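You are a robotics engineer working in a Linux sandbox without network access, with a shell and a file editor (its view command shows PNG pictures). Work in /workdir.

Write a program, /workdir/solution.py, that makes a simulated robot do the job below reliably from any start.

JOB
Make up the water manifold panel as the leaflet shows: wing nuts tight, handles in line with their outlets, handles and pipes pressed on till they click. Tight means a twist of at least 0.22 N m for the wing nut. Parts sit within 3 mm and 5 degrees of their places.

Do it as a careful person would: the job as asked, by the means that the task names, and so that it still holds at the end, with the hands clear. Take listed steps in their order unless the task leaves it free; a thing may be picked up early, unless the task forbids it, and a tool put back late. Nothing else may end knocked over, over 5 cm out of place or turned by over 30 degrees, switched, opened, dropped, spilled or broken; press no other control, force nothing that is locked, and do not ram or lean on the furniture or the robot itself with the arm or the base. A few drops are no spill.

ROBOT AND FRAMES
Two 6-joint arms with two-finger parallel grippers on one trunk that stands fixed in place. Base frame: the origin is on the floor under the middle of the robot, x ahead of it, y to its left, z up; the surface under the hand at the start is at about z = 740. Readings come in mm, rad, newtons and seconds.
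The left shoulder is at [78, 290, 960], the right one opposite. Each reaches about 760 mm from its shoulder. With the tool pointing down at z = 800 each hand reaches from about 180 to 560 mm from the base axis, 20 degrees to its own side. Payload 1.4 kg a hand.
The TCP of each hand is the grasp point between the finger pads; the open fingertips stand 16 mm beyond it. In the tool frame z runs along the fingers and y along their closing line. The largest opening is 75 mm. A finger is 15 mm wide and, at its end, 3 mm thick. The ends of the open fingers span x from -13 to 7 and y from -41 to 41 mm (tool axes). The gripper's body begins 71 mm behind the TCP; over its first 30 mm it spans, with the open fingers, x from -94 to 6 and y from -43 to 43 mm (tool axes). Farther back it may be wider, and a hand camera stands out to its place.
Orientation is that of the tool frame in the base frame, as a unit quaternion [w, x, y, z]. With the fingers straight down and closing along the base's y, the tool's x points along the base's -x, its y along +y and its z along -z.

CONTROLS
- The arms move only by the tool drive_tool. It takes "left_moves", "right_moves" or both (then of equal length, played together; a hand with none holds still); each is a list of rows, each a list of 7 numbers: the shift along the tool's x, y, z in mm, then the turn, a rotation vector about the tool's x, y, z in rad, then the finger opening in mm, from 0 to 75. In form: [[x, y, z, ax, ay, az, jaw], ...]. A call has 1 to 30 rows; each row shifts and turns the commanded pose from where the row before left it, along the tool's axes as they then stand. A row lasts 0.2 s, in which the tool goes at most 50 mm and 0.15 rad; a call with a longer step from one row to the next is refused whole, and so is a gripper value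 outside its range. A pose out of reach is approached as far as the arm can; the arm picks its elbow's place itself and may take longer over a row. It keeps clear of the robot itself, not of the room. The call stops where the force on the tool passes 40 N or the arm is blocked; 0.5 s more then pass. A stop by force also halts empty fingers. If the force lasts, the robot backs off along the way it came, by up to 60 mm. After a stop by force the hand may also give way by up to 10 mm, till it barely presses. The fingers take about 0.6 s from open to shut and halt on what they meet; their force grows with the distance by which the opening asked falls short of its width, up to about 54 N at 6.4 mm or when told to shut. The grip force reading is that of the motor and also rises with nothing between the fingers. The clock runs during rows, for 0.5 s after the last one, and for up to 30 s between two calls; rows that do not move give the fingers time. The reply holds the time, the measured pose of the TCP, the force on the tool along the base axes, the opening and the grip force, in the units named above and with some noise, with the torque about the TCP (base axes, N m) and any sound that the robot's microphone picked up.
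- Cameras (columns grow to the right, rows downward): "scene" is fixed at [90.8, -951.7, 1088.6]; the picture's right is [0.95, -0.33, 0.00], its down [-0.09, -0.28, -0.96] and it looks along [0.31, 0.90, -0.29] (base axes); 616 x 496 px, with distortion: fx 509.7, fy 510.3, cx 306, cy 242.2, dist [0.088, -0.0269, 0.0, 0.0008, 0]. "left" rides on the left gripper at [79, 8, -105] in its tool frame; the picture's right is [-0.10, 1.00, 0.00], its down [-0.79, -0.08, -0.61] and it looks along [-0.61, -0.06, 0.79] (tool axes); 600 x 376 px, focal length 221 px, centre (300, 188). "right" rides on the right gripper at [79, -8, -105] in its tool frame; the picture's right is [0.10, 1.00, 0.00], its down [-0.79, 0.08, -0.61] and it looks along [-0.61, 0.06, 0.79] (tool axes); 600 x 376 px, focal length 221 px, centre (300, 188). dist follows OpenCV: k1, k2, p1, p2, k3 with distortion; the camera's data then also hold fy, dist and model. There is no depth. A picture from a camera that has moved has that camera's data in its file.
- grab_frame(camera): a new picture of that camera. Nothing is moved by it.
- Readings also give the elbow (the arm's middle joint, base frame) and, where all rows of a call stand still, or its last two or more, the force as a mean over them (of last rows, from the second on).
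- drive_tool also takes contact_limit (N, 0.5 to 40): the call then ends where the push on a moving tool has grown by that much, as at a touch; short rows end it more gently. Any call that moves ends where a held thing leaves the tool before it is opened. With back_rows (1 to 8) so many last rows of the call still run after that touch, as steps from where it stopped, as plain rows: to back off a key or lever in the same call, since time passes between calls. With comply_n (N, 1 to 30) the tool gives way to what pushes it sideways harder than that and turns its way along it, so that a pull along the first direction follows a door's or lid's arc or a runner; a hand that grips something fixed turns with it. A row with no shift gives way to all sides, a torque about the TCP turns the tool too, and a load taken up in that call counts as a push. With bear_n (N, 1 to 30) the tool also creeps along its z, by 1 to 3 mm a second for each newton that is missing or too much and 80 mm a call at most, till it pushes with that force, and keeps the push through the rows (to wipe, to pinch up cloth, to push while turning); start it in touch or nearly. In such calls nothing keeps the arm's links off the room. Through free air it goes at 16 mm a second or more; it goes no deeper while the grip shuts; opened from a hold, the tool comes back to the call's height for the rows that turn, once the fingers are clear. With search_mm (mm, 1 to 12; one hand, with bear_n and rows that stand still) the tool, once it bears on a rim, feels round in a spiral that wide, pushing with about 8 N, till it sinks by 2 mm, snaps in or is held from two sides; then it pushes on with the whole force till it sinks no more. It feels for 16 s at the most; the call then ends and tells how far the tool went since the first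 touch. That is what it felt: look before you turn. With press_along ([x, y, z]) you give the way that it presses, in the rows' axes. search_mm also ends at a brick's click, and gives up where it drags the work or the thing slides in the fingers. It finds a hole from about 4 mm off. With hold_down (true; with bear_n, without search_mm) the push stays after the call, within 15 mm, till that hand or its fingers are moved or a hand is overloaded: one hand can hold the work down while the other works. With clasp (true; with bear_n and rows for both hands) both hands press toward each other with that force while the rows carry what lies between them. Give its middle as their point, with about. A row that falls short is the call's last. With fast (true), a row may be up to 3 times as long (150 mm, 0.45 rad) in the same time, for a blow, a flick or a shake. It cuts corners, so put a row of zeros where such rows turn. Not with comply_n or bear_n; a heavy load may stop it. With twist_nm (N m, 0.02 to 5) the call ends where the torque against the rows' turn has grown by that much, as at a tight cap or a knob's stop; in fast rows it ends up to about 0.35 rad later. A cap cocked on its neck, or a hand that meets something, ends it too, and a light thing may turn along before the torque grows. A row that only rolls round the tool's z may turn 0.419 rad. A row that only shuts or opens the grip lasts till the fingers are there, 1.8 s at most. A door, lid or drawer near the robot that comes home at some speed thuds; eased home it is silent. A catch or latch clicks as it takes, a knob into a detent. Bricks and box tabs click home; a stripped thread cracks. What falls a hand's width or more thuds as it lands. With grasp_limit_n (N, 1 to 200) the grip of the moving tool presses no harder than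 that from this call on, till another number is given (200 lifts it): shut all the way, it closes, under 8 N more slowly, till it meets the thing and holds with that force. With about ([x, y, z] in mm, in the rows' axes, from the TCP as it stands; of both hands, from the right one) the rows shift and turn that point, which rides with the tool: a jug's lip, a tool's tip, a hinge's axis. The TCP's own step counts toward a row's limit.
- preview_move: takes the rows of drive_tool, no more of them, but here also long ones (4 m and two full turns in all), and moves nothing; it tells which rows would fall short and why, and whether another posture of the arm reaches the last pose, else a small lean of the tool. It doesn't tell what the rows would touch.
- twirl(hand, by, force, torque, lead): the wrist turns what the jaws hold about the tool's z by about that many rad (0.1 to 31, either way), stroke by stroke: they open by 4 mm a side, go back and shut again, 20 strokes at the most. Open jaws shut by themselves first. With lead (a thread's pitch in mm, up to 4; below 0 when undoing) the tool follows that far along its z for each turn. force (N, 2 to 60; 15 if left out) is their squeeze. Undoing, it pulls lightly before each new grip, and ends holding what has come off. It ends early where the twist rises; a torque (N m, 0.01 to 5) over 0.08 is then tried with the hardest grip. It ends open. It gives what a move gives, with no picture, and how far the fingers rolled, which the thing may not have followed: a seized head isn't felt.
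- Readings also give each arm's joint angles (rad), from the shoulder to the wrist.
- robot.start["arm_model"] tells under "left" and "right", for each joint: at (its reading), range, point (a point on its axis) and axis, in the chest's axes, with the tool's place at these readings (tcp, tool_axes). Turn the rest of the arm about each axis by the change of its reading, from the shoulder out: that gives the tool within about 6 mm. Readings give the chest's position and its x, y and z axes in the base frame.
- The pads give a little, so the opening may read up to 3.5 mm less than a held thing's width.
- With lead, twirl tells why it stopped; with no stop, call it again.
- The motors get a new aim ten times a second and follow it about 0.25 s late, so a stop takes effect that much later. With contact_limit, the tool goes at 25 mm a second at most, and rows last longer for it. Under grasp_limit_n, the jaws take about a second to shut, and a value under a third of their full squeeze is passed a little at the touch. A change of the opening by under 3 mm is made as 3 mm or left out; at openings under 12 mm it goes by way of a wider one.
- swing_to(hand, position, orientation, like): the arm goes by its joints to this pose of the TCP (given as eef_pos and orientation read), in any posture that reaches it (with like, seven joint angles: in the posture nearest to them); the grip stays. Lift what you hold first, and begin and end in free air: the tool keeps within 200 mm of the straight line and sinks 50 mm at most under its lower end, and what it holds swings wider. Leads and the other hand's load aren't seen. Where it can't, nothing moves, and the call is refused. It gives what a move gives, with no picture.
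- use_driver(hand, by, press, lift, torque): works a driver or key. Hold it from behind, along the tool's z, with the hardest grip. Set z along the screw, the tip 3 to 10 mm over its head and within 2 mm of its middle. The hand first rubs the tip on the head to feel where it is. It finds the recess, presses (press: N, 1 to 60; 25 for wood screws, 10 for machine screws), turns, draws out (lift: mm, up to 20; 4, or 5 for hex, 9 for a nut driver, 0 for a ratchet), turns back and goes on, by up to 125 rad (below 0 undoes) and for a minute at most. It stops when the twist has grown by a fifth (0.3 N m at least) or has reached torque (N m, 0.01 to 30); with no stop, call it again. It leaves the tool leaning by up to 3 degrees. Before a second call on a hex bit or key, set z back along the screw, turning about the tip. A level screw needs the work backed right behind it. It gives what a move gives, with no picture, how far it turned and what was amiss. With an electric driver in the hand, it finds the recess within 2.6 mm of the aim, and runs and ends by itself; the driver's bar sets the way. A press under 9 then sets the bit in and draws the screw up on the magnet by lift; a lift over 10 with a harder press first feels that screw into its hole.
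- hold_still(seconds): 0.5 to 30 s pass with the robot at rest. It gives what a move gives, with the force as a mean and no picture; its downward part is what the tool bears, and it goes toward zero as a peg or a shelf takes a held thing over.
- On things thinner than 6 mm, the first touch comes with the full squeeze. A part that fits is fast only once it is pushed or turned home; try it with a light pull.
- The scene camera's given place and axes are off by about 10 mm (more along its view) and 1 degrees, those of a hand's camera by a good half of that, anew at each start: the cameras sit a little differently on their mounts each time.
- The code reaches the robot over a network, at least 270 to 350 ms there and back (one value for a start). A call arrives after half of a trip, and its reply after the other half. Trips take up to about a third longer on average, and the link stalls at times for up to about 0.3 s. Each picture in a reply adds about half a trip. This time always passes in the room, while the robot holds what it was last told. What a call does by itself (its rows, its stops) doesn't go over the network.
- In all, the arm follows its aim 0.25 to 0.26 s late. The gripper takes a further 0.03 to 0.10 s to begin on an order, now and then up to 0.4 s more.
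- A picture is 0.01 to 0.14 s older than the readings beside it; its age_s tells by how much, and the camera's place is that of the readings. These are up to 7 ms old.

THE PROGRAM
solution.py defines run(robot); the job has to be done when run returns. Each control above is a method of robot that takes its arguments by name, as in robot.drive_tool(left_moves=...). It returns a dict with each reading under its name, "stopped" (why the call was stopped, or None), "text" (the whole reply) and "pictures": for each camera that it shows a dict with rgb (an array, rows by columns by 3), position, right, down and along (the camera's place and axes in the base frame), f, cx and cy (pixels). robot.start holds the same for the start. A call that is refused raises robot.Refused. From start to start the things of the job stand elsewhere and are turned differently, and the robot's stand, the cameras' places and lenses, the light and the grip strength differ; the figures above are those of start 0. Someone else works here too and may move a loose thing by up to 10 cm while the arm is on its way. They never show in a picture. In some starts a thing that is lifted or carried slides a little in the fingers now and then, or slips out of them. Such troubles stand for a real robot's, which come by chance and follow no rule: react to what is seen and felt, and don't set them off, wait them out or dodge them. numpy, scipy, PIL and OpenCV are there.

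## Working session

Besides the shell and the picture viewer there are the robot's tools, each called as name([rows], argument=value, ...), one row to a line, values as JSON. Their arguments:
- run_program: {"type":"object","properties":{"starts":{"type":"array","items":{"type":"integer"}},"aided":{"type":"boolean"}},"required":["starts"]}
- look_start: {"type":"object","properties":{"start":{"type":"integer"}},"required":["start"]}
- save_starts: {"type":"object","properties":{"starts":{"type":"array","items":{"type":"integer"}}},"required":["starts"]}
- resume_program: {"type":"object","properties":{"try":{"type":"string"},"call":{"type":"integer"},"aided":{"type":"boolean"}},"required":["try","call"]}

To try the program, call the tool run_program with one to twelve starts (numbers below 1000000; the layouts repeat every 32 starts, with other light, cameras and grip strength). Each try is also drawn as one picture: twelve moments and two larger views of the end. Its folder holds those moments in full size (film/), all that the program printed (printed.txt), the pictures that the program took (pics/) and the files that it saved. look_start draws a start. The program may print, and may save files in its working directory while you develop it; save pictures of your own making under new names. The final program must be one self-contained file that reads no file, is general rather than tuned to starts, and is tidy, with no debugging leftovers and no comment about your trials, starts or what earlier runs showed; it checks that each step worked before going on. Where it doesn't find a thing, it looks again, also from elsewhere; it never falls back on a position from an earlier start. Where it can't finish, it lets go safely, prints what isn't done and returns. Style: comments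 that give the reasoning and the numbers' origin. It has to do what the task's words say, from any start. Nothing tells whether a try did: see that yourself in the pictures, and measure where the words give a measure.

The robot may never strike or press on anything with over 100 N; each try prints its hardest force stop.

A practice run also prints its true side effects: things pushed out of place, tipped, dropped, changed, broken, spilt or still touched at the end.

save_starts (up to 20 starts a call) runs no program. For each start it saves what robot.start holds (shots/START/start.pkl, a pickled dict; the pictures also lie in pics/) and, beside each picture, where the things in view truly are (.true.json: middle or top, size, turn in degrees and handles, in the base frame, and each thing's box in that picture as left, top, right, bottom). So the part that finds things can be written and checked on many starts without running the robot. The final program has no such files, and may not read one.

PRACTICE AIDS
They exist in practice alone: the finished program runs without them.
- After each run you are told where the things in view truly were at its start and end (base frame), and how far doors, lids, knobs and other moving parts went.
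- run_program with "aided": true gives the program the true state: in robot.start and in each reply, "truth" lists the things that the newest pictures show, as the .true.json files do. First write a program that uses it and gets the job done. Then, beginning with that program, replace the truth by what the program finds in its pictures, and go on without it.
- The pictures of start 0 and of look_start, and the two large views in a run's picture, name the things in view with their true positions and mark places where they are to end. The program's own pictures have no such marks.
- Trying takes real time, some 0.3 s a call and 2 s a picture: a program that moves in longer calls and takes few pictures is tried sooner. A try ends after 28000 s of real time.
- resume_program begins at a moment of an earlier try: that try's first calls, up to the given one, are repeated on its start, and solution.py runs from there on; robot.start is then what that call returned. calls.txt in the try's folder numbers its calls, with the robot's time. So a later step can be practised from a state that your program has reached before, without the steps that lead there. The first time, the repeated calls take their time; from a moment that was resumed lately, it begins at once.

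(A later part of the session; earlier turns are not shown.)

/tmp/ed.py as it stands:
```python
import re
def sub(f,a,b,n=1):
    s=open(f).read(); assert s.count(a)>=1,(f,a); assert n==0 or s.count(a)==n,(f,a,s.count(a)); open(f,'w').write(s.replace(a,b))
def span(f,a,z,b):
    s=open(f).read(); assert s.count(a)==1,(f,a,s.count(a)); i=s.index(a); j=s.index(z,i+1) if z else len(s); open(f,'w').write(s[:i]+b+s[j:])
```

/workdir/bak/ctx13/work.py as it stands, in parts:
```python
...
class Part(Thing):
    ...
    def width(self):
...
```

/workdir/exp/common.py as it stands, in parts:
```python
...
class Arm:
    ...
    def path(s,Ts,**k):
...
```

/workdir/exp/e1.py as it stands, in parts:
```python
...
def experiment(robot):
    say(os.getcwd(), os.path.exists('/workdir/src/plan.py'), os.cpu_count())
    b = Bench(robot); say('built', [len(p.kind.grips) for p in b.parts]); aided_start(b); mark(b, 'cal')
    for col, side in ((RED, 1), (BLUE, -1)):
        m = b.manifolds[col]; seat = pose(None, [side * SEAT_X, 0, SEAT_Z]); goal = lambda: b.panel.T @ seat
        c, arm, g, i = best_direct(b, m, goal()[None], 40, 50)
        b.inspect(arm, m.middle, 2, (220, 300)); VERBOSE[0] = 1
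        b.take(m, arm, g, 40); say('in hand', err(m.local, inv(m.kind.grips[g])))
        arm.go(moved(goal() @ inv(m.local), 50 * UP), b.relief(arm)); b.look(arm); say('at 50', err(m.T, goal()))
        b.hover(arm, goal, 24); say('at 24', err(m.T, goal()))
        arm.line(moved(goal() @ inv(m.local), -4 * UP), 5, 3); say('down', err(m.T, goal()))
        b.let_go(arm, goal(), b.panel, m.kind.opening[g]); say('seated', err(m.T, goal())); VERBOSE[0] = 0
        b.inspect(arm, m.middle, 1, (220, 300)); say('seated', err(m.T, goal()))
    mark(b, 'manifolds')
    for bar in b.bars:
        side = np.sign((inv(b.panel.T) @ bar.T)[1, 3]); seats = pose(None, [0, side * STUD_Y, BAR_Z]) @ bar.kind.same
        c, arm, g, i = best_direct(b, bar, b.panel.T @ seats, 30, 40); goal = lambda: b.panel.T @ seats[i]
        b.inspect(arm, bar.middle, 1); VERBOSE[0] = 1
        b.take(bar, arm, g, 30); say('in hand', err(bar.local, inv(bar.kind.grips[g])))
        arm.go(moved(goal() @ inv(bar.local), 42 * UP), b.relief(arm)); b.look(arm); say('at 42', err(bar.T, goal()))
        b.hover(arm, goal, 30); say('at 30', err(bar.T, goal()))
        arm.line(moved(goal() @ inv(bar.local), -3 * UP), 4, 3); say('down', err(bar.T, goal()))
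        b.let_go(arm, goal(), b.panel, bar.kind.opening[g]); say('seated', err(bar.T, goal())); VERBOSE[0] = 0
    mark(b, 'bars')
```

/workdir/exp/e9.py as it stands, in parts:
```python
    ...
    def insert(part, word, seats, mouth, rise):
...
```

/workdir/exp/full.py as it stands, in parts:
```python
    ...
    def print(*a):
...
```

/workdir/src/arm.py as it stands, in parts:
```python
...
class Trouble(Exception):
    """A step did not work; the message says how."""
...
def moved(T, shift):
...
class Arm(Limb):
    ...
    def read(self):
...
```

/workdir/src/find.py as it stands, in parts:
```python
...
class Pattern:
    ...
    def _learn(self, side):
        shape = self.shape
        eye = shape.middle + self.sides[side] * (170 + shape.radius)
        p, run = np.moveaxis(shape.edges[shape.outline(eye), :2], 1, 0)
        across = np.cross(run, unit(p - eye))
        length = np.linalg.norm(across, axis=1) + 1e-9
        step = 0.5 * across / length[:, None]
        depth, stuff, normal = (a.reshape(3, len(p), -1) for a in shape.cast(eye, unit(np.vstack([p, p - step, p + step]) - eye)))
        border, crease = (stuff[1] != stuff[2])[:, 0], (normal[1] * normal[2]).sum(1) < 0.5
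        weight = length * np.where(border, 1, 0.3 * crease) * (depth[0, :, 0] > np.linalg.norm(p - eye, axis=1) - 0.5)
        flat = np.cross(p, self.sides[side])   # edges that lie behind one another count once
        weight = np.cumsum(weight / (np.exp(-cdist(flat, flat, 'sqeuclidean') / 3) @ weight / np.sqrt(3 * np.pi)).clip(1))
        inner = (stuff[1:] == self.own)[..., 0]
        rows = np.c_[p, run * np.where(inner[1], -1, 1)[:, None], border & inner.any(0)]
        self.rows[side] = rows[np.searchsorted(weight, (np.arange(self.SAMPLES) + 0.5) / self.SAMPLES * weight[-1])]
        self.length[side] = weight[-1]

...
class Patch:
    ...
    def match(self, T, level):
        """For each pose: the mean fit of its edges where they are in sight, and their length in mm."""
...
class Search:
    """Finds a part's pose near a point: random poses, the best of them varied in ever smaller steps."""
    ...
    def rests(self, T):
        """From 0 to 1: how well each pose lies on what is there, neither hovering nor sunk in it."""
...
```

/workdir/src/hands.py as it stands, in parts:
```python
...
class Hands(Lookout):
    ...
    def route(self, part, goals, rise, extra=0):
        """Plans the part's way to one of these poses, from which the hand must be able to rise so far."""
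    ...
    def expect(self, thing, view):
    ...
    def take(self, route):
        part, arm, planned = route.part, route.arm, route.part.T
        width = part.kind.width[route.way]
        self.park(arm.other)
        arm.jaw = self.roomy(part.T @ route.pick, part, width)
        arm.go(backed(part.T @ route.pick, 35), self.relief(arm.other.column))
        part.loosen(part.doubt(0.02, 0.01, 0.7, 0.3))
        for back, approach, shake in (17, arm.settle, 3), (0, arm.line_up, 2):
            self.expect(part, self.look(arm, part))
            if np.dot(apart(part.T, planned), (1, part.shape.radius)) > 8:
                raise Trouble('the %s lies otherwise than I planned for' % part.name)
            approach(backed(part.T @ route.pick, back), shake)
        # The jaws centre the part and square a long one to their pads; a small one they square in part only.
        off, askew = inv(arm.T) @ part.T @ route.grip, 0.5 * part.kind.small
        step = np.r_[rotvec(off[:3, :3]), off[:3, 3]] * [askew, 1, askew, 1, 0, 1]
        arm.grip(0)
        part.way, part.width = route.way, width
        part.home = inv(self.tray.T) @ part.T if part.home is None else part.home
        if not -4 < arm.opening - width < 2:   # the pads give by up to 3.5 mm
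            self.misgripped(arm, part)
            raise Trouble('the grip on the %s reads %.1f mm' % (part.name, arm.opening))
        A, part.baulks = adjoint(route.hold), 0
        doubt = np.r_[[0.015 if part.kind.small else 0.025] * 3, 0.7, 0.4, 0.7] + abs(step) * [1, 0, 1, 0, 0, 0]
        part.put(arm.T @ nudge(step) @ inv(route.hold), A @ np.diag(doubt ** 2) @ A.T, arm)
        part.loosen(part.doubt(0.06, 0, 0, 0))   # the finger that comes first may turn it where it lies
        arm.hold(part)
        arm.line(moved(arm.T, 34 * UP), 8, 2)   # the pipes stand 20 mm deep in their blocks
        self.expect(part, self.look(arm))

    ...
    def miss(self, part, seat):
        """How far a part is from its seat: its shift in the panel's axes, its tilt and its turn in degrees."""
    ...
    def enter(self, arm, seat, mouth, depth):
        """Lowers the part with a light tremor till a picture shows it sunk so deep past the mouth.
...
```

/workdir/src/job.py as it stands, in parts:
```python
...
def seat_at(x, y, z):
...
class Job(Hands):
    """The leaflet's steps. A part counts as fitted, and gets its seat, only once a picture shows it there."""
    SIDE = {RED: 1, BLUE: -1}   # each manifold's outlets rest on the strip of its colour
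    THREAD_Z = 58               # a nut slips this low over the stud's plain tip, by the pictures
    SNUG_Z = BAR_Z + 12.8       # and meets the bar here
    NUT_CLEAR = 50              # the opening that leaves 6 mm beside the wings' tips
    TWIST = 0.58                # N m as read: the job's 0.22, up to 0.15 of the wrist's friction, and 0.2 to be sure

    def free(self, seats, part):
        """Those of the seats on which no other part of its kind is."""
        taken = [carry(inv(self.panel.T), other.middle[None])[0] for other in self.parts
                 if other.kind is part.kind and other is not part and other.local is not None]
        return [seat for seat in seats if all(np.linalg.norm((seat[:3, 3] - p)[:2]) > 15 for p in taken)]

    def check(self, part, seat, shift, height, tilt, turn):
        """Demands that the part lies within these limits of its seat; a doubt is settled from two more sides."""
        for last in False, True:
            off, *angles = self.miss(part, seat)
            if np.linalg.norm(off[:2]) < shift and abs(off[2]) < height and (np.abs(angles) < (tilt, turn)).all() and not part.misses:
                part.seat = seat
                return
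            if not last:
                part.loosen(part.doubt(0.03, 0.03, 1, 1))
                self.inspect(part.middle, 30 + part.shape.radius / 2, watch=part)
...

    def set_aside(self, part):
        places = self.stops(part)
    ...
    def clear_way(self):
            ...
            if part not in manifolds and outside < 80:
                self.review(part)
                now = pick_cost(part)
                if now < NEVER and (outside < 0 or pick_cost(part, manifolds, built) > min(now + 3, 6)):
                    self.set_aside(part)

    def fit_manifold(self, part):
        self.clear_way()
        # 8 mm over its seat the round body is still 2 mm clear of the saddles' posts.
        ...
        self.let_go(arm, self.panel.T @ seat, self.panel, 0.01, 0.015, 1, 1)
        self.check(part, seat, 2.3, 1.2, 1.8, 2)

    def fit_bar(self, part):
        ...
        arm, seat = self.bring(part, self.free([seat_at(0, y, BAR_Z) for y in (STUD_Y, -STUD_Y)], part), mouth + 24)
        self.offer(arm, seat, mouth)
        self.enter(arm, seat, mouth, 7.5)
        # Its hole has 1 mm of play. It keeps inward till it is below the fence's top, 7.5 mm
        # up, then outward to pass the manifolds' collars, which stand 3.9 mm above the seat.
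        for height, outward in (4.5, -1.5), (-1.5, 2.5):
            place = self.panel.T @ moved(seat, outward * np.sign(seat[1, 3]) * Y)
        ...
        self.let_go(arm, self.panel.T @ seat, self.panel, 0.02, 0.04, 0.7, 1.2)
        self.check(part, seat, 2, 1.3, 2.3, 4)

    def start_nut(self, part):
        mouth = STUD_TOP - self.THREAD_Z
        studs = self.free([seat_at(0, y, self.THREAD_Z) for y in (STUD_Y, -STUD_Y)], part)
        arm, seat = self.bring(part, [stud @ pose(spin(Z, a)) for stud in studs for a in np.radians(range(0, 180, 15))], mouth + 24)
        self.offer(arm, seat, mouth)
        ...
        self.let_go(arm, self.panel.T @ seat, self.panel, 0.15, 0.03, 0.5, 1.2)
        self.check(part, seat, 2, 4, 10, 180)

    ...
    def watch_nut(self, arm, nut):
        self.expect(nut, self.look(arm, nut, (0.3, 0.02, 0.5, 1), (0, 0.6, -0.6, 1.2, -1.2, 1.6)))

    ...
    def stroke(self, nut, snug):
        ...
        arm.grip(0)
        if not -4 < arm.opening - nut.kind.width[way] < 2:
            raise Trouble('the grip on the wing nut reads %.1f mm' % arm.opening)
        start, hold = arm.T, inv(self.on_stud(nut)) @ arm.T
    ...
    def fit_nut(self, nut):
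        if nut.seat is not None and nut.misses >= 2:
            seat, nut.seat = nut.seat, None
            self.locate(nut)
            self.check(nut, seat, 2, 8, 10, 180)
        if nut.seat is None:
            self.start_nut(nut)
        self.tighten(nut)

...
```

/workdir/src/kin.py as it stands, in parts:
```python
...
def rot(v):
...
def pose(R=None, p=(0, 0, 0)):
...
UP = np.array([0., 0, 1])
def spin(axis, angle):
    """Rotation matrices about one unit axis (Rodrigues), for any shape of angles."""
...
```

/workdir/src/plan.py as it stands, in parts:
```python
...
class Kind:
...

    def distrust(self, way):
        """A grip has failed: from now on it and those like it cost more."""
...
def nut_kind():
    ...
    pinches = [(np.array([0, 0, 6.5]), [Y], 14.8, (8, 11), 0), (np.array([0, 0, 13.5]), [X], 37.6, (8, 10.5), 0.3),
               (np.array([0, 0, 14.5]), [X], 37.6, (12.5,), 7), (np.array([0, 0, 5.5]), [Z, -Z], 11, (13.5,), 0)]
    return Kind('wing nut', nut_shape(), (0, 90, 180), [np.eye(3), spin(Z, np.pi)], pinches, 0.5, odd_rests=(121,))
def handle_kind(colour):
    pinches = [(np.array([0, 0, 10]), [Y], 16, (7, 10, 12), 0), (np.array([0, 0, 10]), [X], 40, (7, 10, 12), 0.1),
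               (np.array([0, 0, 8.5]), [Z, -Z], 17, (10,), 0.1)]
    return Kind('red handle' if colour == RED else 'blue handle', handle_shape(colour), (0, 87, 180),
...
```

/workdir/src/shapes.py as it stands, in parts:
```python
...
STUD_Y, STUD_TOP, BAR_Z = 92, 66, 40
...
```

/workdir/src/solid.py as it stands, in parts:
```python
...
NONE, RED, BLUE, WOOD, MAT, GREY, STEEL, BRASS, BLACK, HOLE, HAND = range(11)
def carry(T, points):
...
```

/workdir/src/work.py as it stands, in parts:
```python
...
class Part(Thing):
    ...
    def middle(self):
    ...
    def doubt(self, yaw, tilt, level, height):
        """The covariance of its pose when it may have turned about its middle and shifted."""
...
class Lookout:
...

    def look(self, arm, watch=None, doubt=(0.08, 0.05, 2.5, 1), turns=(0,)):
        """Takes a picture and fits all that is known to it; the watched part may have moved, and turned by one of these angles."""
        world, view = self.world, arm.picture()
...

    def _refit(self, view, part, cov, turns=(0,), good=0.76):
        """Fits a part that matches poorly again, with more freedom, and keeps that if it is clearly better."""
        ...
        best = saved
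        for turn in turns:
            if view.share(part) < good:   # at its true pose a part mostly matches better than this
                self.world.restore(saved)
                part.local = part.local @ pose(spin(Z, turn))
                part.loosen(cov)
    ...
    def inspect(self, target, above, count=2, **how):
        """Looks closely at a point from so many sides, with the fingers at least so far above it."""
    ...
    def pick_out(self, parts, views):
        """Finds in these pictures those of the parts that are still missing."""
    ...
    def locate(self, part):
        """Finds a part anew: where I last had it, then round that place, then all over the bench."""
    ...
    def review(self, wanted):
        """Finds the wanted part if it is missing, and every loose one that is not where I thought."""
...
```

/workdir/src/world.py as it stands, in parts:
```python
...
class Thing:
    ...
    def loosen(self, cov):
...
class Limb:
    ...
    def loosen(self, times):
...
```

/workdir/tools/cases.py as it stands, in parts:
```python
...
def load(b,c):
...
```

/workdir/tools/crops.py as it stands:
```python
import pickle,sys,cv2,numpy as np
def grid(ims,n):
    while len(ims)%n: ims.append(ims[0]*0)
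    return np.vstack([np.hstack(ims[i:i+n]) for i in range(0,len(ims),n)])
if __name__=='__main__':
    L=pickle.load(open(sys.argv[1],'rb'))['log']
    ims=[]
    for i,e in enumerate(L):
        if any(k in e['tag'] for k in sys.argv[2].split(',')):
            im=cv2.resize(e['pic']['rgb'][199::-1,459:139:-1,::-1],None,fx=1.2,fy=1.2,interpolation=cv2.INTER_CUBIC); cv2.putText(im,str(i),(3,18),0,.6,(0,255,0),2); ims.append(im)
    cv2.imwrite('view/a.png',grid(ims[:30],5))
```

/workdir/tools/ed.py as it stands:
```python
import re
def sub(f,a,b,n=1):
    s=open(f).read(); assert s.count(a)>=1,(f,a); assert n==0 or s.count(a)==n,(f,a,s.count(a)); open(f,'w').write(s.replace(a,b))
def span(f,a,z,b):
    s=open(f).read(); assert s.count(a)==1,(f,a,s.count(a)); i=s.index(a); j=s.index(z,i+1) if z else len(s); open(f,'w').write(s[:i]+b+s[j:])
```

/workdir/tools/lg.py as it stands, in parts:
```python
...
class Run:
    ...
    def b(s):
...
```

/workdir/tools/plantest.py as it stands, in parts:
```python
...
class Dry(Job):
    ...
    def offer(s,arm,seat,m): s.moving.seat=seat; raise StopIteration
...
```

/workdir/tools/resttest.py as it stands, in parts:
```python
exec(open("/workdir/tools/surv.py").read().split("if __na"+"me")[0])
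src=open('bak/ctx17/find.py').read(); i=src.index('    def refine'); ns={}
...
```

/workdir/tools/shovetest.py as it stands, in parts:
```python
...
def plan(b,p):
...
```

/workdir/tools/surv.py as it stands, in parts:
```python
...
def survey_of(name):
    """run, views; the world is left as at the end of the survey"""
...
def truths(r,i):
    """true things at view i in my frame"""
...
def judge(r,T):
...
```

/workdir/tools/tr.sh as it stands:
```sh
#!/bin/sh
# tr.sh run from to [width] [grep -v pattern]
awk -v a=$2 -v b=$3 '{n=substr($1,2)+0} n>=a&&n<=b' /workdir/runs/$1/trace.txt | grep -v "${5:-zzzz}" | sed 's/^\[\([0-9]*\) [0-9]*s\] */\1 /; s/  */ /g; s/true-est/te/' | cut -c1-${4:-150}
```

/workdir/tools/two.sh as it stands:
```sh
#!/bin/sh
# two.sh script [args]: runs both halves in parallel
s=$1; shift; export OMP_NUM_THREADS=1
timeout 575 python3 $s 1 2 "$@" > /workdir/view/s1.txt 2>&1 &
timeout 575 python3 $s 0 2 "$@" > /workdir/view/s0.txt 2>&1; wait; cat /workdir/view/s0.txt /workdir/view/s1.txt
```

View /workdir/view/a.png

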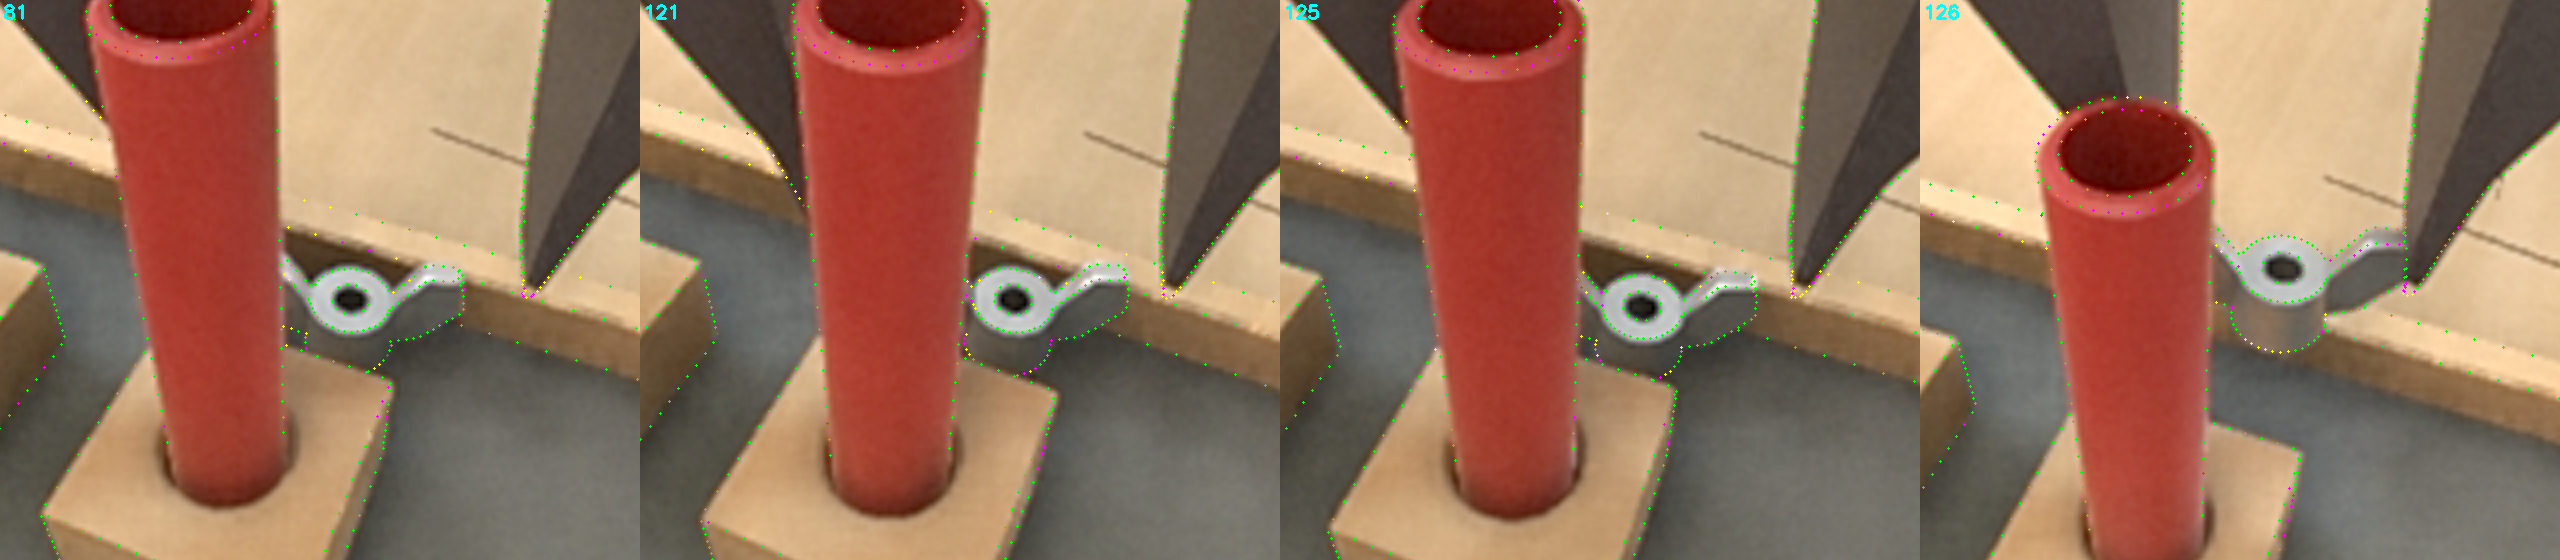

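```bash
cd /workdir; export OMP_NUM_THREADS=1; python3 - <<'E'
import pickle,numpy as np
L=pickle.load(open('runs/030_start15/log.pkl','rb'))
for n,name,k,o in L['calls']:
    if 698<=n<=709 and name!='grab_frame':
        m=k.get('right_moves'); print(n,name,len(m) if m else '',m[-1][-1] if m else '',o['time'],o['right_eef_pos'],o['right_opening'],o['right_grasp_force'],np.round(o['right_joint angles'],2),o['stopped'])
E
sh tools/tr.sh 030_start15 698 707 170;  python3 tools/lg.py 030_start15 "[105,106]" "z=4,crop=(220,90,380,230),n=4"
```

```text
698 drive_tool 7 50.0 1466.4 [528.3, -45.0, 865.2] 49.5 0.0 [0.57 0.99 0.   0.83 1.06 2.02 1.  ] None
699 swing_to   1468.1 [528.0, -45.1, 864.6] 49.5 0.1 [0.57 0.99 0.   0.83 1.06 2.02 1.  ] None
700 drive_tool 19 50 1472.8 [537.1, -73.4, 853.3] 49.5 0.0 [ 0.35  0.71  0.    1.46  0.39  1.15 -0.57] None
701 drive_tool 1 50 1473.8 [537.1, -73.4, 853.2] 49.5 0.0 [ 0.35  0.71  0.    1.46  0.39  1.15 -0.57] None
703 drive_tool 9 50 1477.7 [547.3, -63.1, 839.4] 49.5 0.0 [ 0.36  0.78  0.    1.41  0.37  1.13 -0.6 ] None
704 drive_tool 2 0.0 1479.1 [544.5, -63.7, 840.7] 36.3 56.3 [ 0.36  0.77  0.    1.41  0.39  1.13 -0.6 ] None
705 drive_tool 3 0.0 1480.7 [544.7, -64.9, 841.0] 36.6 55.1 [ 0.36  0.77  0.    1.4   0.39  1.13 -0.6 ] None
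706 drive_tool 2 48.6 1483.1 [544.5, -65.0, 841.2] 48.6 0.0 [ 0.36  0.77  0.    1.4   0.39  1.14 -0.6 ] None
707 drive_tool 10 48.6 1485.9 [537.3, -84.0, 865.4] 48.6 0.1 [ 0.33  0.69  0.    1.46  0.44  1.12 -0.63] None
708 swing_to   1490.9 [537.1, -84.1, 865.1] 48.6 0.0 [ 0.33  0.69  0.    1.46  0.44  1.12 -0.63] None
709 drive_tool 27 53.6 1497.2 [376.1, -458.8, 804.6] 53.7 0.0 [-0.7   0.94  0.    1.35  1.22  1.23  0.63] None
698 STROKE r w38 d8 lean 30 plan 1.62 False z 52.4 9N/0.07 0N/0.09 11N/0.12 11N/0.13
702 look 106 r pan 0.74 winnut 0.87 te [-0.2 0.1 -0. ] yaw -28 tilt 0
703 settle r [ 1. 0.3 1. 0.4 -0.2 0. ] lead [ 2. 0. 0. 5. 5. -1.]
704 PRINT Trouble: the grip on the wing nut reads 36.3 mm
704 STEP fit_nut wing nut
707 ROUTE wing nut [ 369. -429. 762.] tilt 89 cost 8.4 right w 37.6 d 10.5 lean [29. 60.] goal 9 [ 534. -240. 830.] 3s
```

View /workdir/view/a.png

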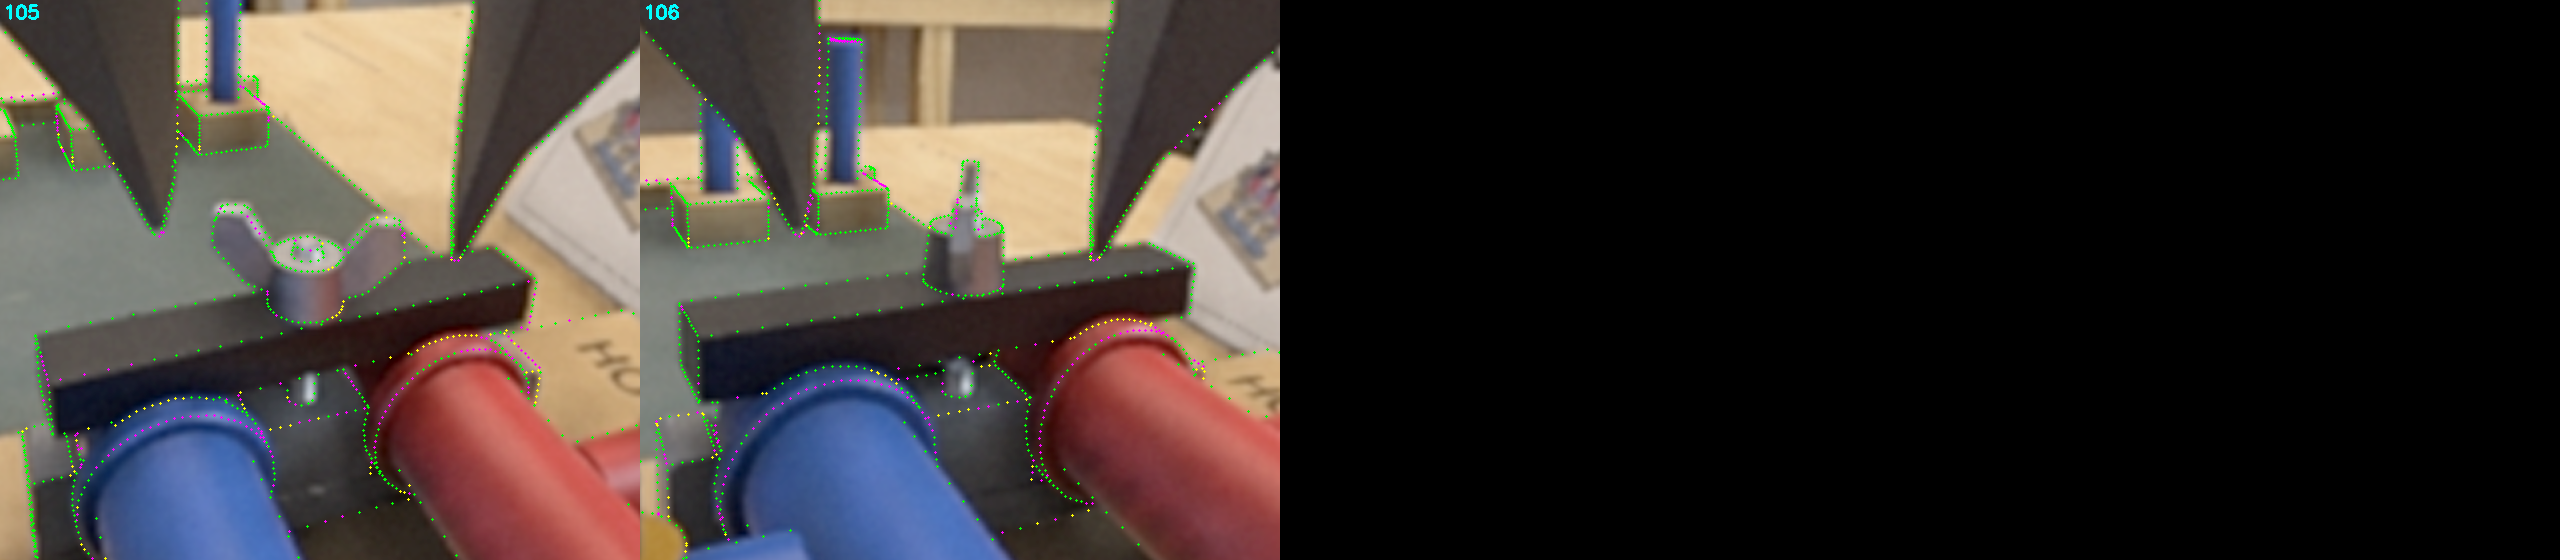

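```bash
cd /workdir; export OMP_NUM_THREADS=1; python3 - <<'E'
import sys; sys.path.insert(0,'/workdir/tools')
from ed import *
# 1. roll trials
sub('src/work.py',"""    def look(self, arm, watch=None, doubt=(0.08, 0.05, 2.5, 1), turns=(0,)):
        \"\"\"Takes a picture and fits all that is known to it; the watched part may have moved, and turned by one of these angles.\"\"\"""",
"""    def look(self, arm, watch=None, doubt=(0.08, 0.05, 2.5, 1), turns=()):
        \"\"\"Takes a picture and fits all that is known to it; the watched part may have moved, or made one of these turns.\"\"\"""")
sub('src/work.py',"def _refit(self, view, part, cov, turns=(0,), good=0.76):","def _refit(self, view, part, cov, turns=(), good=0.76):")
sub('src/work.py',"        for turn in turns:\n","        for R in rot(np.array([0 * Z, *turns])):\n")
sub('src/work.py',"part.local = part.local @ pose(spin(Z, turn))","part.local = part.local @ pose(R, part.shape.middle - R @ part.shape.middle)")
sub('src/job.py',"(0, 0.6, -0.6, 1.2, -1.2, 1.6)","np.outer([0.6, -0.6, 1.2, -1.2, 1.6], Z)")
sub('src/hands.py',"""        for back, approach, shake in (17, arm.settle, 3), (0, arm.line_up, 2):
            self.expect(part, self.look(arm, part))
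""","""        rolls = np.outer([1, -1, 2] * part.kind.small, X) * np.pi / 2   # from afar, one side of a handle passes for another
        for back, approach, shake in (17, arm.settle, 3), (0, arm.line_up, 2):
            self.expect(part, self.look(arm, part, turns=rolls))
""")
# 2. grip reading
sub('src/hands.py',"        if not -4 < arm.opening - width < 2:   # the pads give by up to 3.5 mm\n","        if not part.kind.suits(route.way, arm.opening):\n")
sub('src/job.py',"        if not -4 < arm.opening - nut.kind.width[way] < 2:\n","        if not nut.kind.suits(way, arm.opening):\n")
sub('src/plan.py',"    def distrust(self, way):",'''    def suits(self, way, opening):
        """Whether the opening reads as it should: the pads give by up to 3.5 mm, and tips that sit askew add up to 3."""
        return -4 < opening - self.width[way] < 0.5 + 1.5 * self.by_tips[way]

    def distrust(self, way):''')
sub('src/plan.py',"[Z, -Z], 17, (10,), 0.1)]","[Z, -Z], 18.4, (10,), 0.1)]")
sub('src/plan.py',"[Z, -Z], 11, (13.5,), 0)]","[Z, -Z], 13, (13.5,), 0)]")
# 3. check
span('src/job.py',"    def check(self, part, seat","    def set_aside",'''    def check(self, part, seat, glance=True):
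        """Demands that the part lies on its seat; unless the last glance shows that clearly, it is looked at from two more sides."""
        def right():
            off, *angles = self.miss(part, seat)
            return np.less([np.linalg.norm(off[:2]), abs(off[2]), *np.abs(angles)], self.LIMITS[part.name.split()[1]]).all()

        part.seat = None
        if not glance or part.misses or not right():
            part.loosen(part.doubt(0.03, 0.03, 1, 1))
            for view in self.inspect(part.middle, 30 + part.shape.radius / 2, watch=part):
                self.expect(part, view)
        if part.misses or not right():
            raise Trouble('the %s is not right on its seat' % part.name)
        part.seat = seat

    def check_again(self, part):
        self.check(part, part.seat, False)

    def unclamped(self):
        """The fitted parts that nothing holds down yet, so that a knock may unseat them."""
        bars, nuts = ([part for part in parts if part.seat is not None] for parts in (self.bars, self.nuts))
        manifolds = [part for part in self.manifolds[RED] + self.manifolds[BLUE] if part.seat is not None and not bars]
        bars = [bar for bar in bars if all(nut.seat[1, 3] != bar.seat[1, 3] for nut in nuts)]
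        return manifolds + bars + [nut for nut in nuts if not nut.tight]

''')
sub('src/job.py',"""    TWIST = 0.58 ""","""    # By how much a part may seem to be off its seat: across and in height in mm, tilt and turn in degrees.
    # They leave room for my own errors within the job's 3 mm and 5 degrees; a nut is only on its way there.
    LIMITS = {'manifold': (2.3, 1.2, 1.8, 2), 'bar': (2, 1.3, 2.3, 4), 'nut': (2, 7, 10, 181)}
    TWIST = 0.58 """)
sub('src/job.py',"self.check(part, seat, 2.3, 1.2, 1.8, 2)","self.check(part, seat)")
sub('src/job.py',"        self.check(part, seat, 2, 1.3, 2.3, 4)","        self.check(part, seat, False)   # from its end, a bar that has tipped up looks much like a level one")
sub('src/job.py',"self.check(part, seat, 2, 4, 10, 180)","self.check(part, seat)")
sub('src/job.py',"""        if nut.seat is not None and nut.misses >= 2:
            seat, nut.seat = nut.seat, None
            self.locate(nut)
            self.check(nut, seat, 2, 8, 10, 180)
""","")
sub('src/job.py',"""        self.enter(arm, seat, mouth, 7.5)
""","""        for depth in 7.5, 17:   # a first, short try tips it little in the fingers if it misses the stud
            self.enter(arm, seat, mouth, depth)
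""")
E
grep -n "def rot\b" -A8 src/kin.py; sed -n '/def to_do/,/return None/p' src/job.py
```

```text
8:def rot(v):
9-    return Rot.from_rotvec(np.asarray(v, float)).as_matrix()
10-
11-
12-def rotvec(R):
13-    return Rot.from_matrix(R).as_rotvec()
14-
15-
16-def pose(R=None, p=(0, 0, 0)):
    def to_do(self):
        """The first of the leaflet's steps that is not done, and the parts that it still lacks."""
        if not self.surveyed:
            return lambda _: self.survey(), [self.tray]
        far, near = (RED, BLUE) if self.panel.T[0, 0] > 0 else (BLUE, RED)   # in this order, so as not to reach over
        steps = ((self.fit_manifold, self.manifolds[far] + self.manifolds[near]), (self.fit_bar, self.bars), (self.fit_nut, self.nuts),
                 (self.fit_handle, self.handles[far] + self.handles[near]), (self.fit_pipe, self.pipes[far] + self.pipes[near]))
        for step, parts in steps:
            parts = [part for part in parts if part.seat is None or part in self.nuts and not part.tight]
            if parts:
                return step, parts
        return None, []
```

```bash
cd /workdir; export OMP_NUM_THREADS=1; python3 - <<'E'
import sys; sys.path.insert(0,'/workdir/tools')
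from ed import *
span('src/job.py',"    def check_again(self, part):","    def set_aside",'''    def unclamped(self):
        """The fitted manifolds and bars that nothing holds down yet, so that a knock may unseat them."""
        bars, nuts = ([part for part in parts if part.seat is not None] for parts in (self.bars, self.nuts))
        manifolds = [part for part in self.manifolds[RED] + self.manifolds[BLUE] if part.seat is not None and not bars]
        return manifolds + [bar for bar in bars if all(nut.seat[1, 3] * bar.seat[1, 3] < 0 for nut in nuts)]

''')
sub('src/job.py',"'nut': (2, 7, 10, 181)","'nut': (2, 4.5, 10, 181)")
sub('src/job.py',"""        studs = self.free([seat_at(0, y, self.THREAD_Z) for y in (STUD_Y, -STUD_Y)], part)
""","""        self.review(part)
        studs = self.free([seat_at(0, y, self.THREAD_Z) for y in (STUD_Y, -STUD_Y)], part)
        for stud in studs:   # if it has caught the thread after all, a pull would lift the panel
            off = self.miss(part, stud)[0]
            if np.linalg.norm(off[:2]) < 4 and off[2] < 4:
                return self.check(part, moved(stud, min(off[2], 0) * UP), False)
""")
sub('src/job.py',"""        self.offer(arm, seat, mouth)
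        self.enter(arm, seat, mouth, 4.3)
""","""        self.offer(arm, seat, mouth)
        if any(bar.misses >= 2 and bar.seat[1, 3] * seat[1, 3] > 0 for bar in self.bars):
            raise Trouble('I do not see the clamp bar under the wing nut')
        self.enter(arm, seat, mouth, 4.3)
""")
sub('src/job.py',"""        if nut.seat is None:
            self.start_nut(nut)
""","""        if nut.seat is None or nut.misses >= 2:
            nut.seat = None
            self.start_nut(nut)
""")
sub('src/job.py',"""        far, near = (RED, BLUE) if""","""        missed = [part for part in self.unclamped() if part.misses >= 2]
        if missed:
            return self.check_again, missed
        far, near = (RED, BLUE) if""")
sub('src/job.py',"    def unclamped(self):","""    def check_again(self, part):
        self.check(part, part.seat, False)

    def unclamped(self):""")
E
sed -n '/def start_nut/,/def on_stud/p' src/job.py; time sh tools/two.sh tools/surv.py
```

```text
    def start_nut(self, part):
        mouth = STUD_TOP - self.THREAD_Z
        self.review(part)
        studs = self.free([seat_at(0, y, self.THREAD_Z) for y in (STUD_Y, -STUD_Y)], part)
        for stud in studs:   # if it has caught the thread after all, a pull would lift the panel
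            off = self.miss(part, stud)[0]
            if np.linalg.norm(off[:2]) < 4 and off[2] < 4:
                return self.check(part, moved(stud, min(off[2], 0) * UP), False)
        arm, seat = self.bring(part, [stud @ pose(spin(Z, a)) for stud in studs for a in np.radians(range(0, 180, 15))], mouth + 24)
        self.offer(arm, seat, mouth)
        if any(bar.misses >= 2 and bar.seat[1, 3] * seat[1, 3] > 0 for bar in self.bars):
            raise Trouble('I do not see the clamp bar under the wing nut')
        self.enter(arm, seat, mouth, 4.3)
        self.let_go(arm, self.panel.T @ seat, self.panel, 0.15, 0.03, 0.5, 1.2)
        self.check(part, seat)

    def on_stud(self, nut, turn=0):
026_start0 53s m63 m59 h69 h66 h65 h61 h60 h60 n71 n65 b75 b71 |
026_start24 51s m61 m59 h47 h46 h41? h66 h65 h61 n71 n68 b74 b62 |
027_start15 53s m63 m62 h68 h65 h62 h60 h55 n71 n66 b70 b65 | MISS redhan
027_start24 58s m61 m60 h51 h46 h45 h69 h64 h64 n71 n67 b79 b68 |
028_start24 53s m59 m59 h50 h43? h40? h62 h62 h59 n71 n70 b74 b69 |
028_start6 59s m62 m63 h50 h43 h69 h63 h61 n73 n71 b70 b66 | MISS redhan
029_start19 64s m61 m64 h60 h57 h42? h67 h65 h59 n67 b74 b62 n54? |
029_start6 54s m60 m62 h52 h51 h47 h65 h64 h57 n76 n74 b73 b67 |
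030_start15 53s m60 m59 h64 h64 h37? h61 h61 h60 n70 n66 b70 b62 |
026_start13 60s m64 m61 h66 h59 h65 h60 n74 n71 b65 b63 | MISS redhan MISS bluhan
026_start28 57s m60 m65 h63 h56? h56 h62 h60 h59 n59 n59 b77 b73 |
027_start16 49s m60 m60 h72 h69 h56 h65 h63 h60 n66 n65 b68 b65 |
027_start5 52s m64 m58 h67 h65 h49 h64 h62 h61 n71 n70 b73 b71 |
028_start5 60s m59 m66 h66 h65 h44 h69 h63 h63 n72 n69 b70 b51? | FALSE clabar [ 426. -565.  765.]
028_start8 49s m62 m63 h69 h63 h50 h65 h62 h60 n71 n64 b73 b61 |
029_start29 52s m67 m62 h68 h67 h62 h68 h67 h66 n69 n67 b70 b70 |
029_start8 53s m64 m65 h67 h63 h53 h63 h59 h55 n75 n70 b67 b64 |
030_start30 55s m64 m66 h65 h52 h43 h66 h64 h63 n68 n66 b71 b65 |
real	9m35.054s
user	18m11.482s
sys	0m34.455s
```

```bash
cd /workdir; export OMP_NUM_THREADS=1; python3 - <<'E'
import sys; sys.path.insert(0,'/workdir/tools')
from ed import *
sub('src/find.py',"""        flat = np.cross(p, self.sides[side])   # edges that lie behind one another count once
        weight = np.cumsum(weight / (np.exp(-cdist(flat, flat, 'sqeuclidean') / 3) @ weight / np.sqrt(3 * np.pi)).clip(1))
""","""        flat, shown = np.cross(p, self.sides[side])[weight > 0], weight[weight > 0]   # edges that lie behind one another count once
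        weight[weight > 0] /= (np.exp(-cdist(flat, flat, 'sqeuclidean').clip(0, 60) / 3) @ shown / np.sqrt(3 * np.pi)).clip(1)
        weight = np.cumsum(weight)
""")
E
cat > /tmp/miss.py <<'E'
exec(open("/workdir/tools/surv.py").read().split("if __na"+"me")[0])
for name in sys.argv[1:]:
    r,V=survey_of(name); T=truths(r,r.idx[-1]); b=r.b; t=time.time()
    print(name,[ (n[:3],c.round().tolist(),tl) for n,c,tl in T if 'handle' in n])
    sh=Search.share
    def share(s,A):
        q=sh(s,A)
        if 'handle' in s.kind.name: print('  ',s.kind.name,s.point.round(),carry(A,s.kind.shape.middle[None])[0].round(),'tilt %.0f'%np.degrees(np.arccos(A[2,2].clip(-1,1))),'%.2f'%q,[np.round(p.match(A[None],2),2).ravel().tolist() for p in s.patches],s.rests(A[None]).round(2))
        return q
    Search.share=share; b.pick_out(b.parts,V); b.pick_out(b.parts,V); Search.share=sh; print(judge(r,T),time.time()-t)
E
(python3 /tmp/miss.py 027_start15 026_start13 > view/s0.txt &  python3 /tmp/miss.py 028_start6 > view/s1.txt; wait); cat view/s0.txt view/s1.txt | cut -c1-210
```

```text
027_start15 [('red', [526.0, -451.0, 763.0], 0), ('red', [370.0, -370.0, 763.0], 0), ('red', [551.0, -510.0, 763.0], 0), ('blu', [348.0, -120.0, 763.0], 0), ('blu', [380.0, 69.0, 763.0], 0)]
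   red handle [ 369. -368.  761.] [ 369. -369.  763.] tilt 0 0.68 [[0.72, 109.07], [0.65, 93.27], [0.66, 76.07]] [1.]
   red handle [ 529. -454.  761.] [ 525. -451.  762.] tilt 0 0.66 [[0.75, 100.4], [0.63, 47.18], [0.51, 53.36]] [1.]
   red handle [ 551. -509.  761.] [ 551. -511.  763.] tilt 0 0.33 [[0.59, 72.22], [0.47, 31.55], [0.78, 9.99]] [1.]
   red handle [ 607. -399.  761.] [ 588. -385.  787.] tilt 109 0.03 [[0.78, 11.89], [0.0, 0.0], [0.03, 20.04]] [0.55]
   red handle [ 491. -411.  811.] [ 492. -407.  820.] tilt 80 0.14 [[0.16, 11.66], [0.06, 25.83], [0.52, 45.7]] [1.]
   red handle [ 539. -405.  811.] [ 538. -397.  813.] tilt 26 0.14 [[0.44, 45.68], [0.18, 13.03], [0.11, 40.5]] [1.]
   blue handle [ 348. -121.  761.] [ 348. -120.  763.] tilt 0 0.60 [[0.61, 106.95], [0.58, 91.63], [0.62, 93.95]] [1.]
   blue handle [380.  69. 761.] [380.  70. 763.] tilt 0 0.62 [[0.65, 106.04], [0.62, 106.5], [0.57, 96.4]] [1.]
   blue handle [465. 168. 761.] [469. 165. 762.] tilt 0 0.55 [[0.59, 101.21], [0.49, 78.15], [0.59, 54.74]] [1.]
   red handle [ 551. -509.  761.] [ 551. -510.  763.] tilt 0 0.33 [[0.6, 71.99], [0.47, 29.69], [0.76, 9.99]] [1.]
   red handle [ 607. -399.  761.] [ 594. -387.  772.] tilt 110 0.00 [[0.77, 5.72], [0.0, 0.0], [0.44, 2.32]] [0.08]
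   red handle [ 491. -411.  811.] [ 493. -410.  815.] tilt 121 0.11 [[0.59, 24.53], [0.06, 32.04], [0.16, 26.69]] [1.]
   red handle [ 539. -405.  811.] [ 537. -402.  815.] tilt 117 0.12 [[0.48, 36.27], [0.1, 13.74], [0.18, 31.19]] [1.]
   red handle [ 540. -445.  761.] [ 529. -467.  790.] tilt 87 0.09 [[0.75, 7.93], [0.68, 17.88], [0.0, 0.0]] [1.]
['MISS redhan'] 43.0255982875824
026_start13 [('red', [364.0, -317.0, 755.0], 28), ('red', [422.0, -440.0, 763.0], 0), ('red', [383.0, -478.0, 763.0], 0), ('blu', [365.0, -244.0, 758.0], 42), ('blu', [374.0, -7.0, 763.0], 0)]
   red handle [ 420. -442.  761.] [ 422. -440.  764.] tilt 0 0.66 [[0.73, 103.46], [0.62, 113.63], [0.65, 98.55]] [1.]
   red handle [ 385. -478.  761.] [ 382. -477.  764.] tilt 0 0.59 [[0.63, 96.92], [0.55, 89.51], [0.59, 100.66]] [1.]
   red handle [ 573. -487.  812.] [ 593. -463.  820.] tilt 87 0.00 [[0.11, 53.28], [0.0, 0.0], [0.11, 9.92]] [0.02]
   red handle [ 367. -322.  747.] [ 364. -318.  753.] tilt 118 0.30 [[0.49, 119.38]] [1.]
   red handle [ 525. -488.  812.] [ 538. -482.  838.] tilt 43 0.00 [[0.09, 67.32], [0.1, 38.61], [0.03, 57.57]] [0.04]
   red handle [ 605. -467.  761.] [ 624. -464.  807.] tilt 80 0.07 [[0.68, 19.73], [0.03, 2.05], [0.02, 1.85]] [1.]
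   red handle [ 669. -466.  761.] [ 643. -458.  761.] tilt 87 0.01 [[0.22, 16.1], [0.67, 9.36], [0.67, 2.44]] [0.13]
   red handle [ 546. -564.  851.] [ 543. -552.  783.] tilt 82 0.00 [[0.37, 3.93], [0.0, 0.0], [0.39, 13.95]] [0.]
   red handle [ 595. -571.  781.] [ 604. -588.  865.] tilt 55 0.00 [[0.0, 0.0], [0.0, 0.0], [0.0, 0.0]] [0.]
   blue handle [405.  70. 761.] [407.  69. 763.] tilt 0 0.60 [[0.65, 106.64], [0.62, 110.08], [0.54, 110.84]] [1.]
   blue handle [382.  -6. 761.] [375.  -6. 763.] tilt 0 0.64 [[0.67, 90.53], [0.61, 87.66], [0.65, 105.33]] [1.]
   blue handle [ 373. -246.  747.] [ 365. -245.  749.] tilt 34 0.26 [[0.72, 71.98]] [1.]
   blue handle [589.  41. 761.] [604.  29. 793.] tilt 46 0.04 [[0.66, 9.69], [0.0, 0.0], [0.81, 1.21]] [1.]
   blue handle [509.  28. 781.] [512.  25. 819.] tilt 107 0.11 [[0.77, 25.78], [0.0, 0.0], [0.05, 16.25]] [1.]
   red handle [ 573. -487.  812.] [ 571. -466.  790.] tilt 133 0.00 [[0.03, 44.82], [0.17, 17.08], [0.22, 16.95]] [0.03]
   red handle [ 367. -322.  747.] [ 363. -320.  748.] tilt 32 0.28 [[0.52, 102.67]] [1.]
   red handle [ 525. -488.  812.] [ 538. -466.  822.] tilt 156 0.02 [[0.05, 36.52], [0.29, 35.67], [0.12, 36.05]] [0.19]
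   red handle [ 605. -467.  761.] [ 623. -475.  787.] tilt 63 0.00 [[0.23, 24.75], [0.26, 1.72], [0.0, 0.0]] [0.02]
   red handle [ 669. -466.  761.] [ 642. -459.  761.] tilt 0 0.06 [[0.11, 11.79], [0.58, 11.7], [0.65, 6.16]] [1.]
   blue handle [ 373. -246.  747.] [ 365. -245.  753.] tilt 36 0.25 [[0.7, 70.45]] [1.]
   blue handle [589.  41. 761.] [598.  27. 811.] tilt 0 0.03 [[0.6, 2.03], [0.0, 0.0], [0.54, 7.04]] [1.]
   blue handle [509.  28. 781.] [512.  25. 819.] tilt 107 0.08 [[0.78, 19.83], [0.0, 0.0], [0.05, 14.22]] [1.]
['MISS redhan', 'MISS bluhan'] 48.10819935798645
028_start6 [('red', [461.0, -487.0, 763.0], 0), ('red', [199.0, -179.0, 749.0], 0), ('red', [211.0, -413.0, 748.0], 87), ('blu', [192.0, -135.0, 748.0], 87), ('blu', [217.0, 122.0, 763.0], 0)]
   red handle [ 459. -483.  761.] [ 459. -488.  764.] tilt 0 0.25 [[0.69, 70.12], [0.0, 0.0], [0.0, 0.0]] [1.]
   red handle [ 198. -179.  747.] [ 198. -179.  749.] tilt 0 0.50 [[0.5, 113.53], [0.52, 111.59], [0.47, 87.9]] [1.]
   red handle [ 209. -414.  747.] [ 209. -414.  748.] tilt 87 0.43 [[0.38, 115.62], [0.4, 111.06], [0.55, 69.93]] [1.]
   red handle [ 376. -374.  812.] [ 380. -381.  824.] tilt 40 0.06 [[0.39, 12.99], [0.12, 22.33], [0.55, 9.82]] [0.87]
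   red handle [ 491. -350.  761.] [ 487. -328.  806.] tilt 180 0.04 [[0.71, 11.53], [0.0, 0.0], [0.0, 0.0]] [1.]
   red handle [ 424. -380.  812.] [ 419. -373.  821.] tilt 60 0.08 [[0.2, 25.1], [0.27, 19.48], [0.45, 13.84]] [1.]
   red handle [ 490. -442.  761.] [ 480. -455.  846.] tilt 0 0.03 [[0.71, 8.2], [0.07, 1.76], [0.0, 0.0]] [1.]
   red handle [ 398. -457.  851.] [ 411. -477.  848.] tilt 0 0.07 [[0.71, 19.38], [0.0, 0.0], [0.0, 0.0]] [1.]
   blue handle [244. 179. 761.] [246. 177. 763.] tilt 0 0.62 [[0.72, 102.33], [0.62, 113.53], [0.52, 97.96]] [1.]
   blue handle [217. 122. 761.] [217. 123. 763.] tilt 0 0.69 [[0.69, 84.84], [0.7, 75.58], [0.68, 100.0]] [1.]
   blue handle [ 189. -135.  747.] [ 192. -135.  748.] tilt 87 0.61 [[0.63, 109.16], [0.61, 99.95], [0.59, 97.76]] [1.]
   red handle [ 459. -483.  761.] [ 459. -488.  763.] tilt 0 0.25 [[0.69, 70.12], [0.0, 0.0], [0.0, 0.0]] [1.]
   red handle [ 376. -374.  812.] [ 371. -371.  798.] tilt 117 0.01 [[0.09, 77.91], [0.29, 24.55], [0.15, 44.79]] [0.08]
   red handle [ 491. -350.  761.] [ 484. -332.  809.] tilt 111 0.04 [[0.75, 9.36], [0.0, 0.0], [0.0, 0.0]] [1.]
   red handle [ 424. -380.  812.] [ 418. -377.  823.] tilt 71 0.08 [[0.3, 31.72], [0.22, 19.66], [0.19, 10.53]] [1.]
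   red handle [ 490. -442.  761.] [ 481. -458.  849.] tilt 0 0.05 [[0.54, 16.4], [0.19, 1.76], [0.0, 0.0]] [1.]
['MISS redhan'] 48.87697243690491
```

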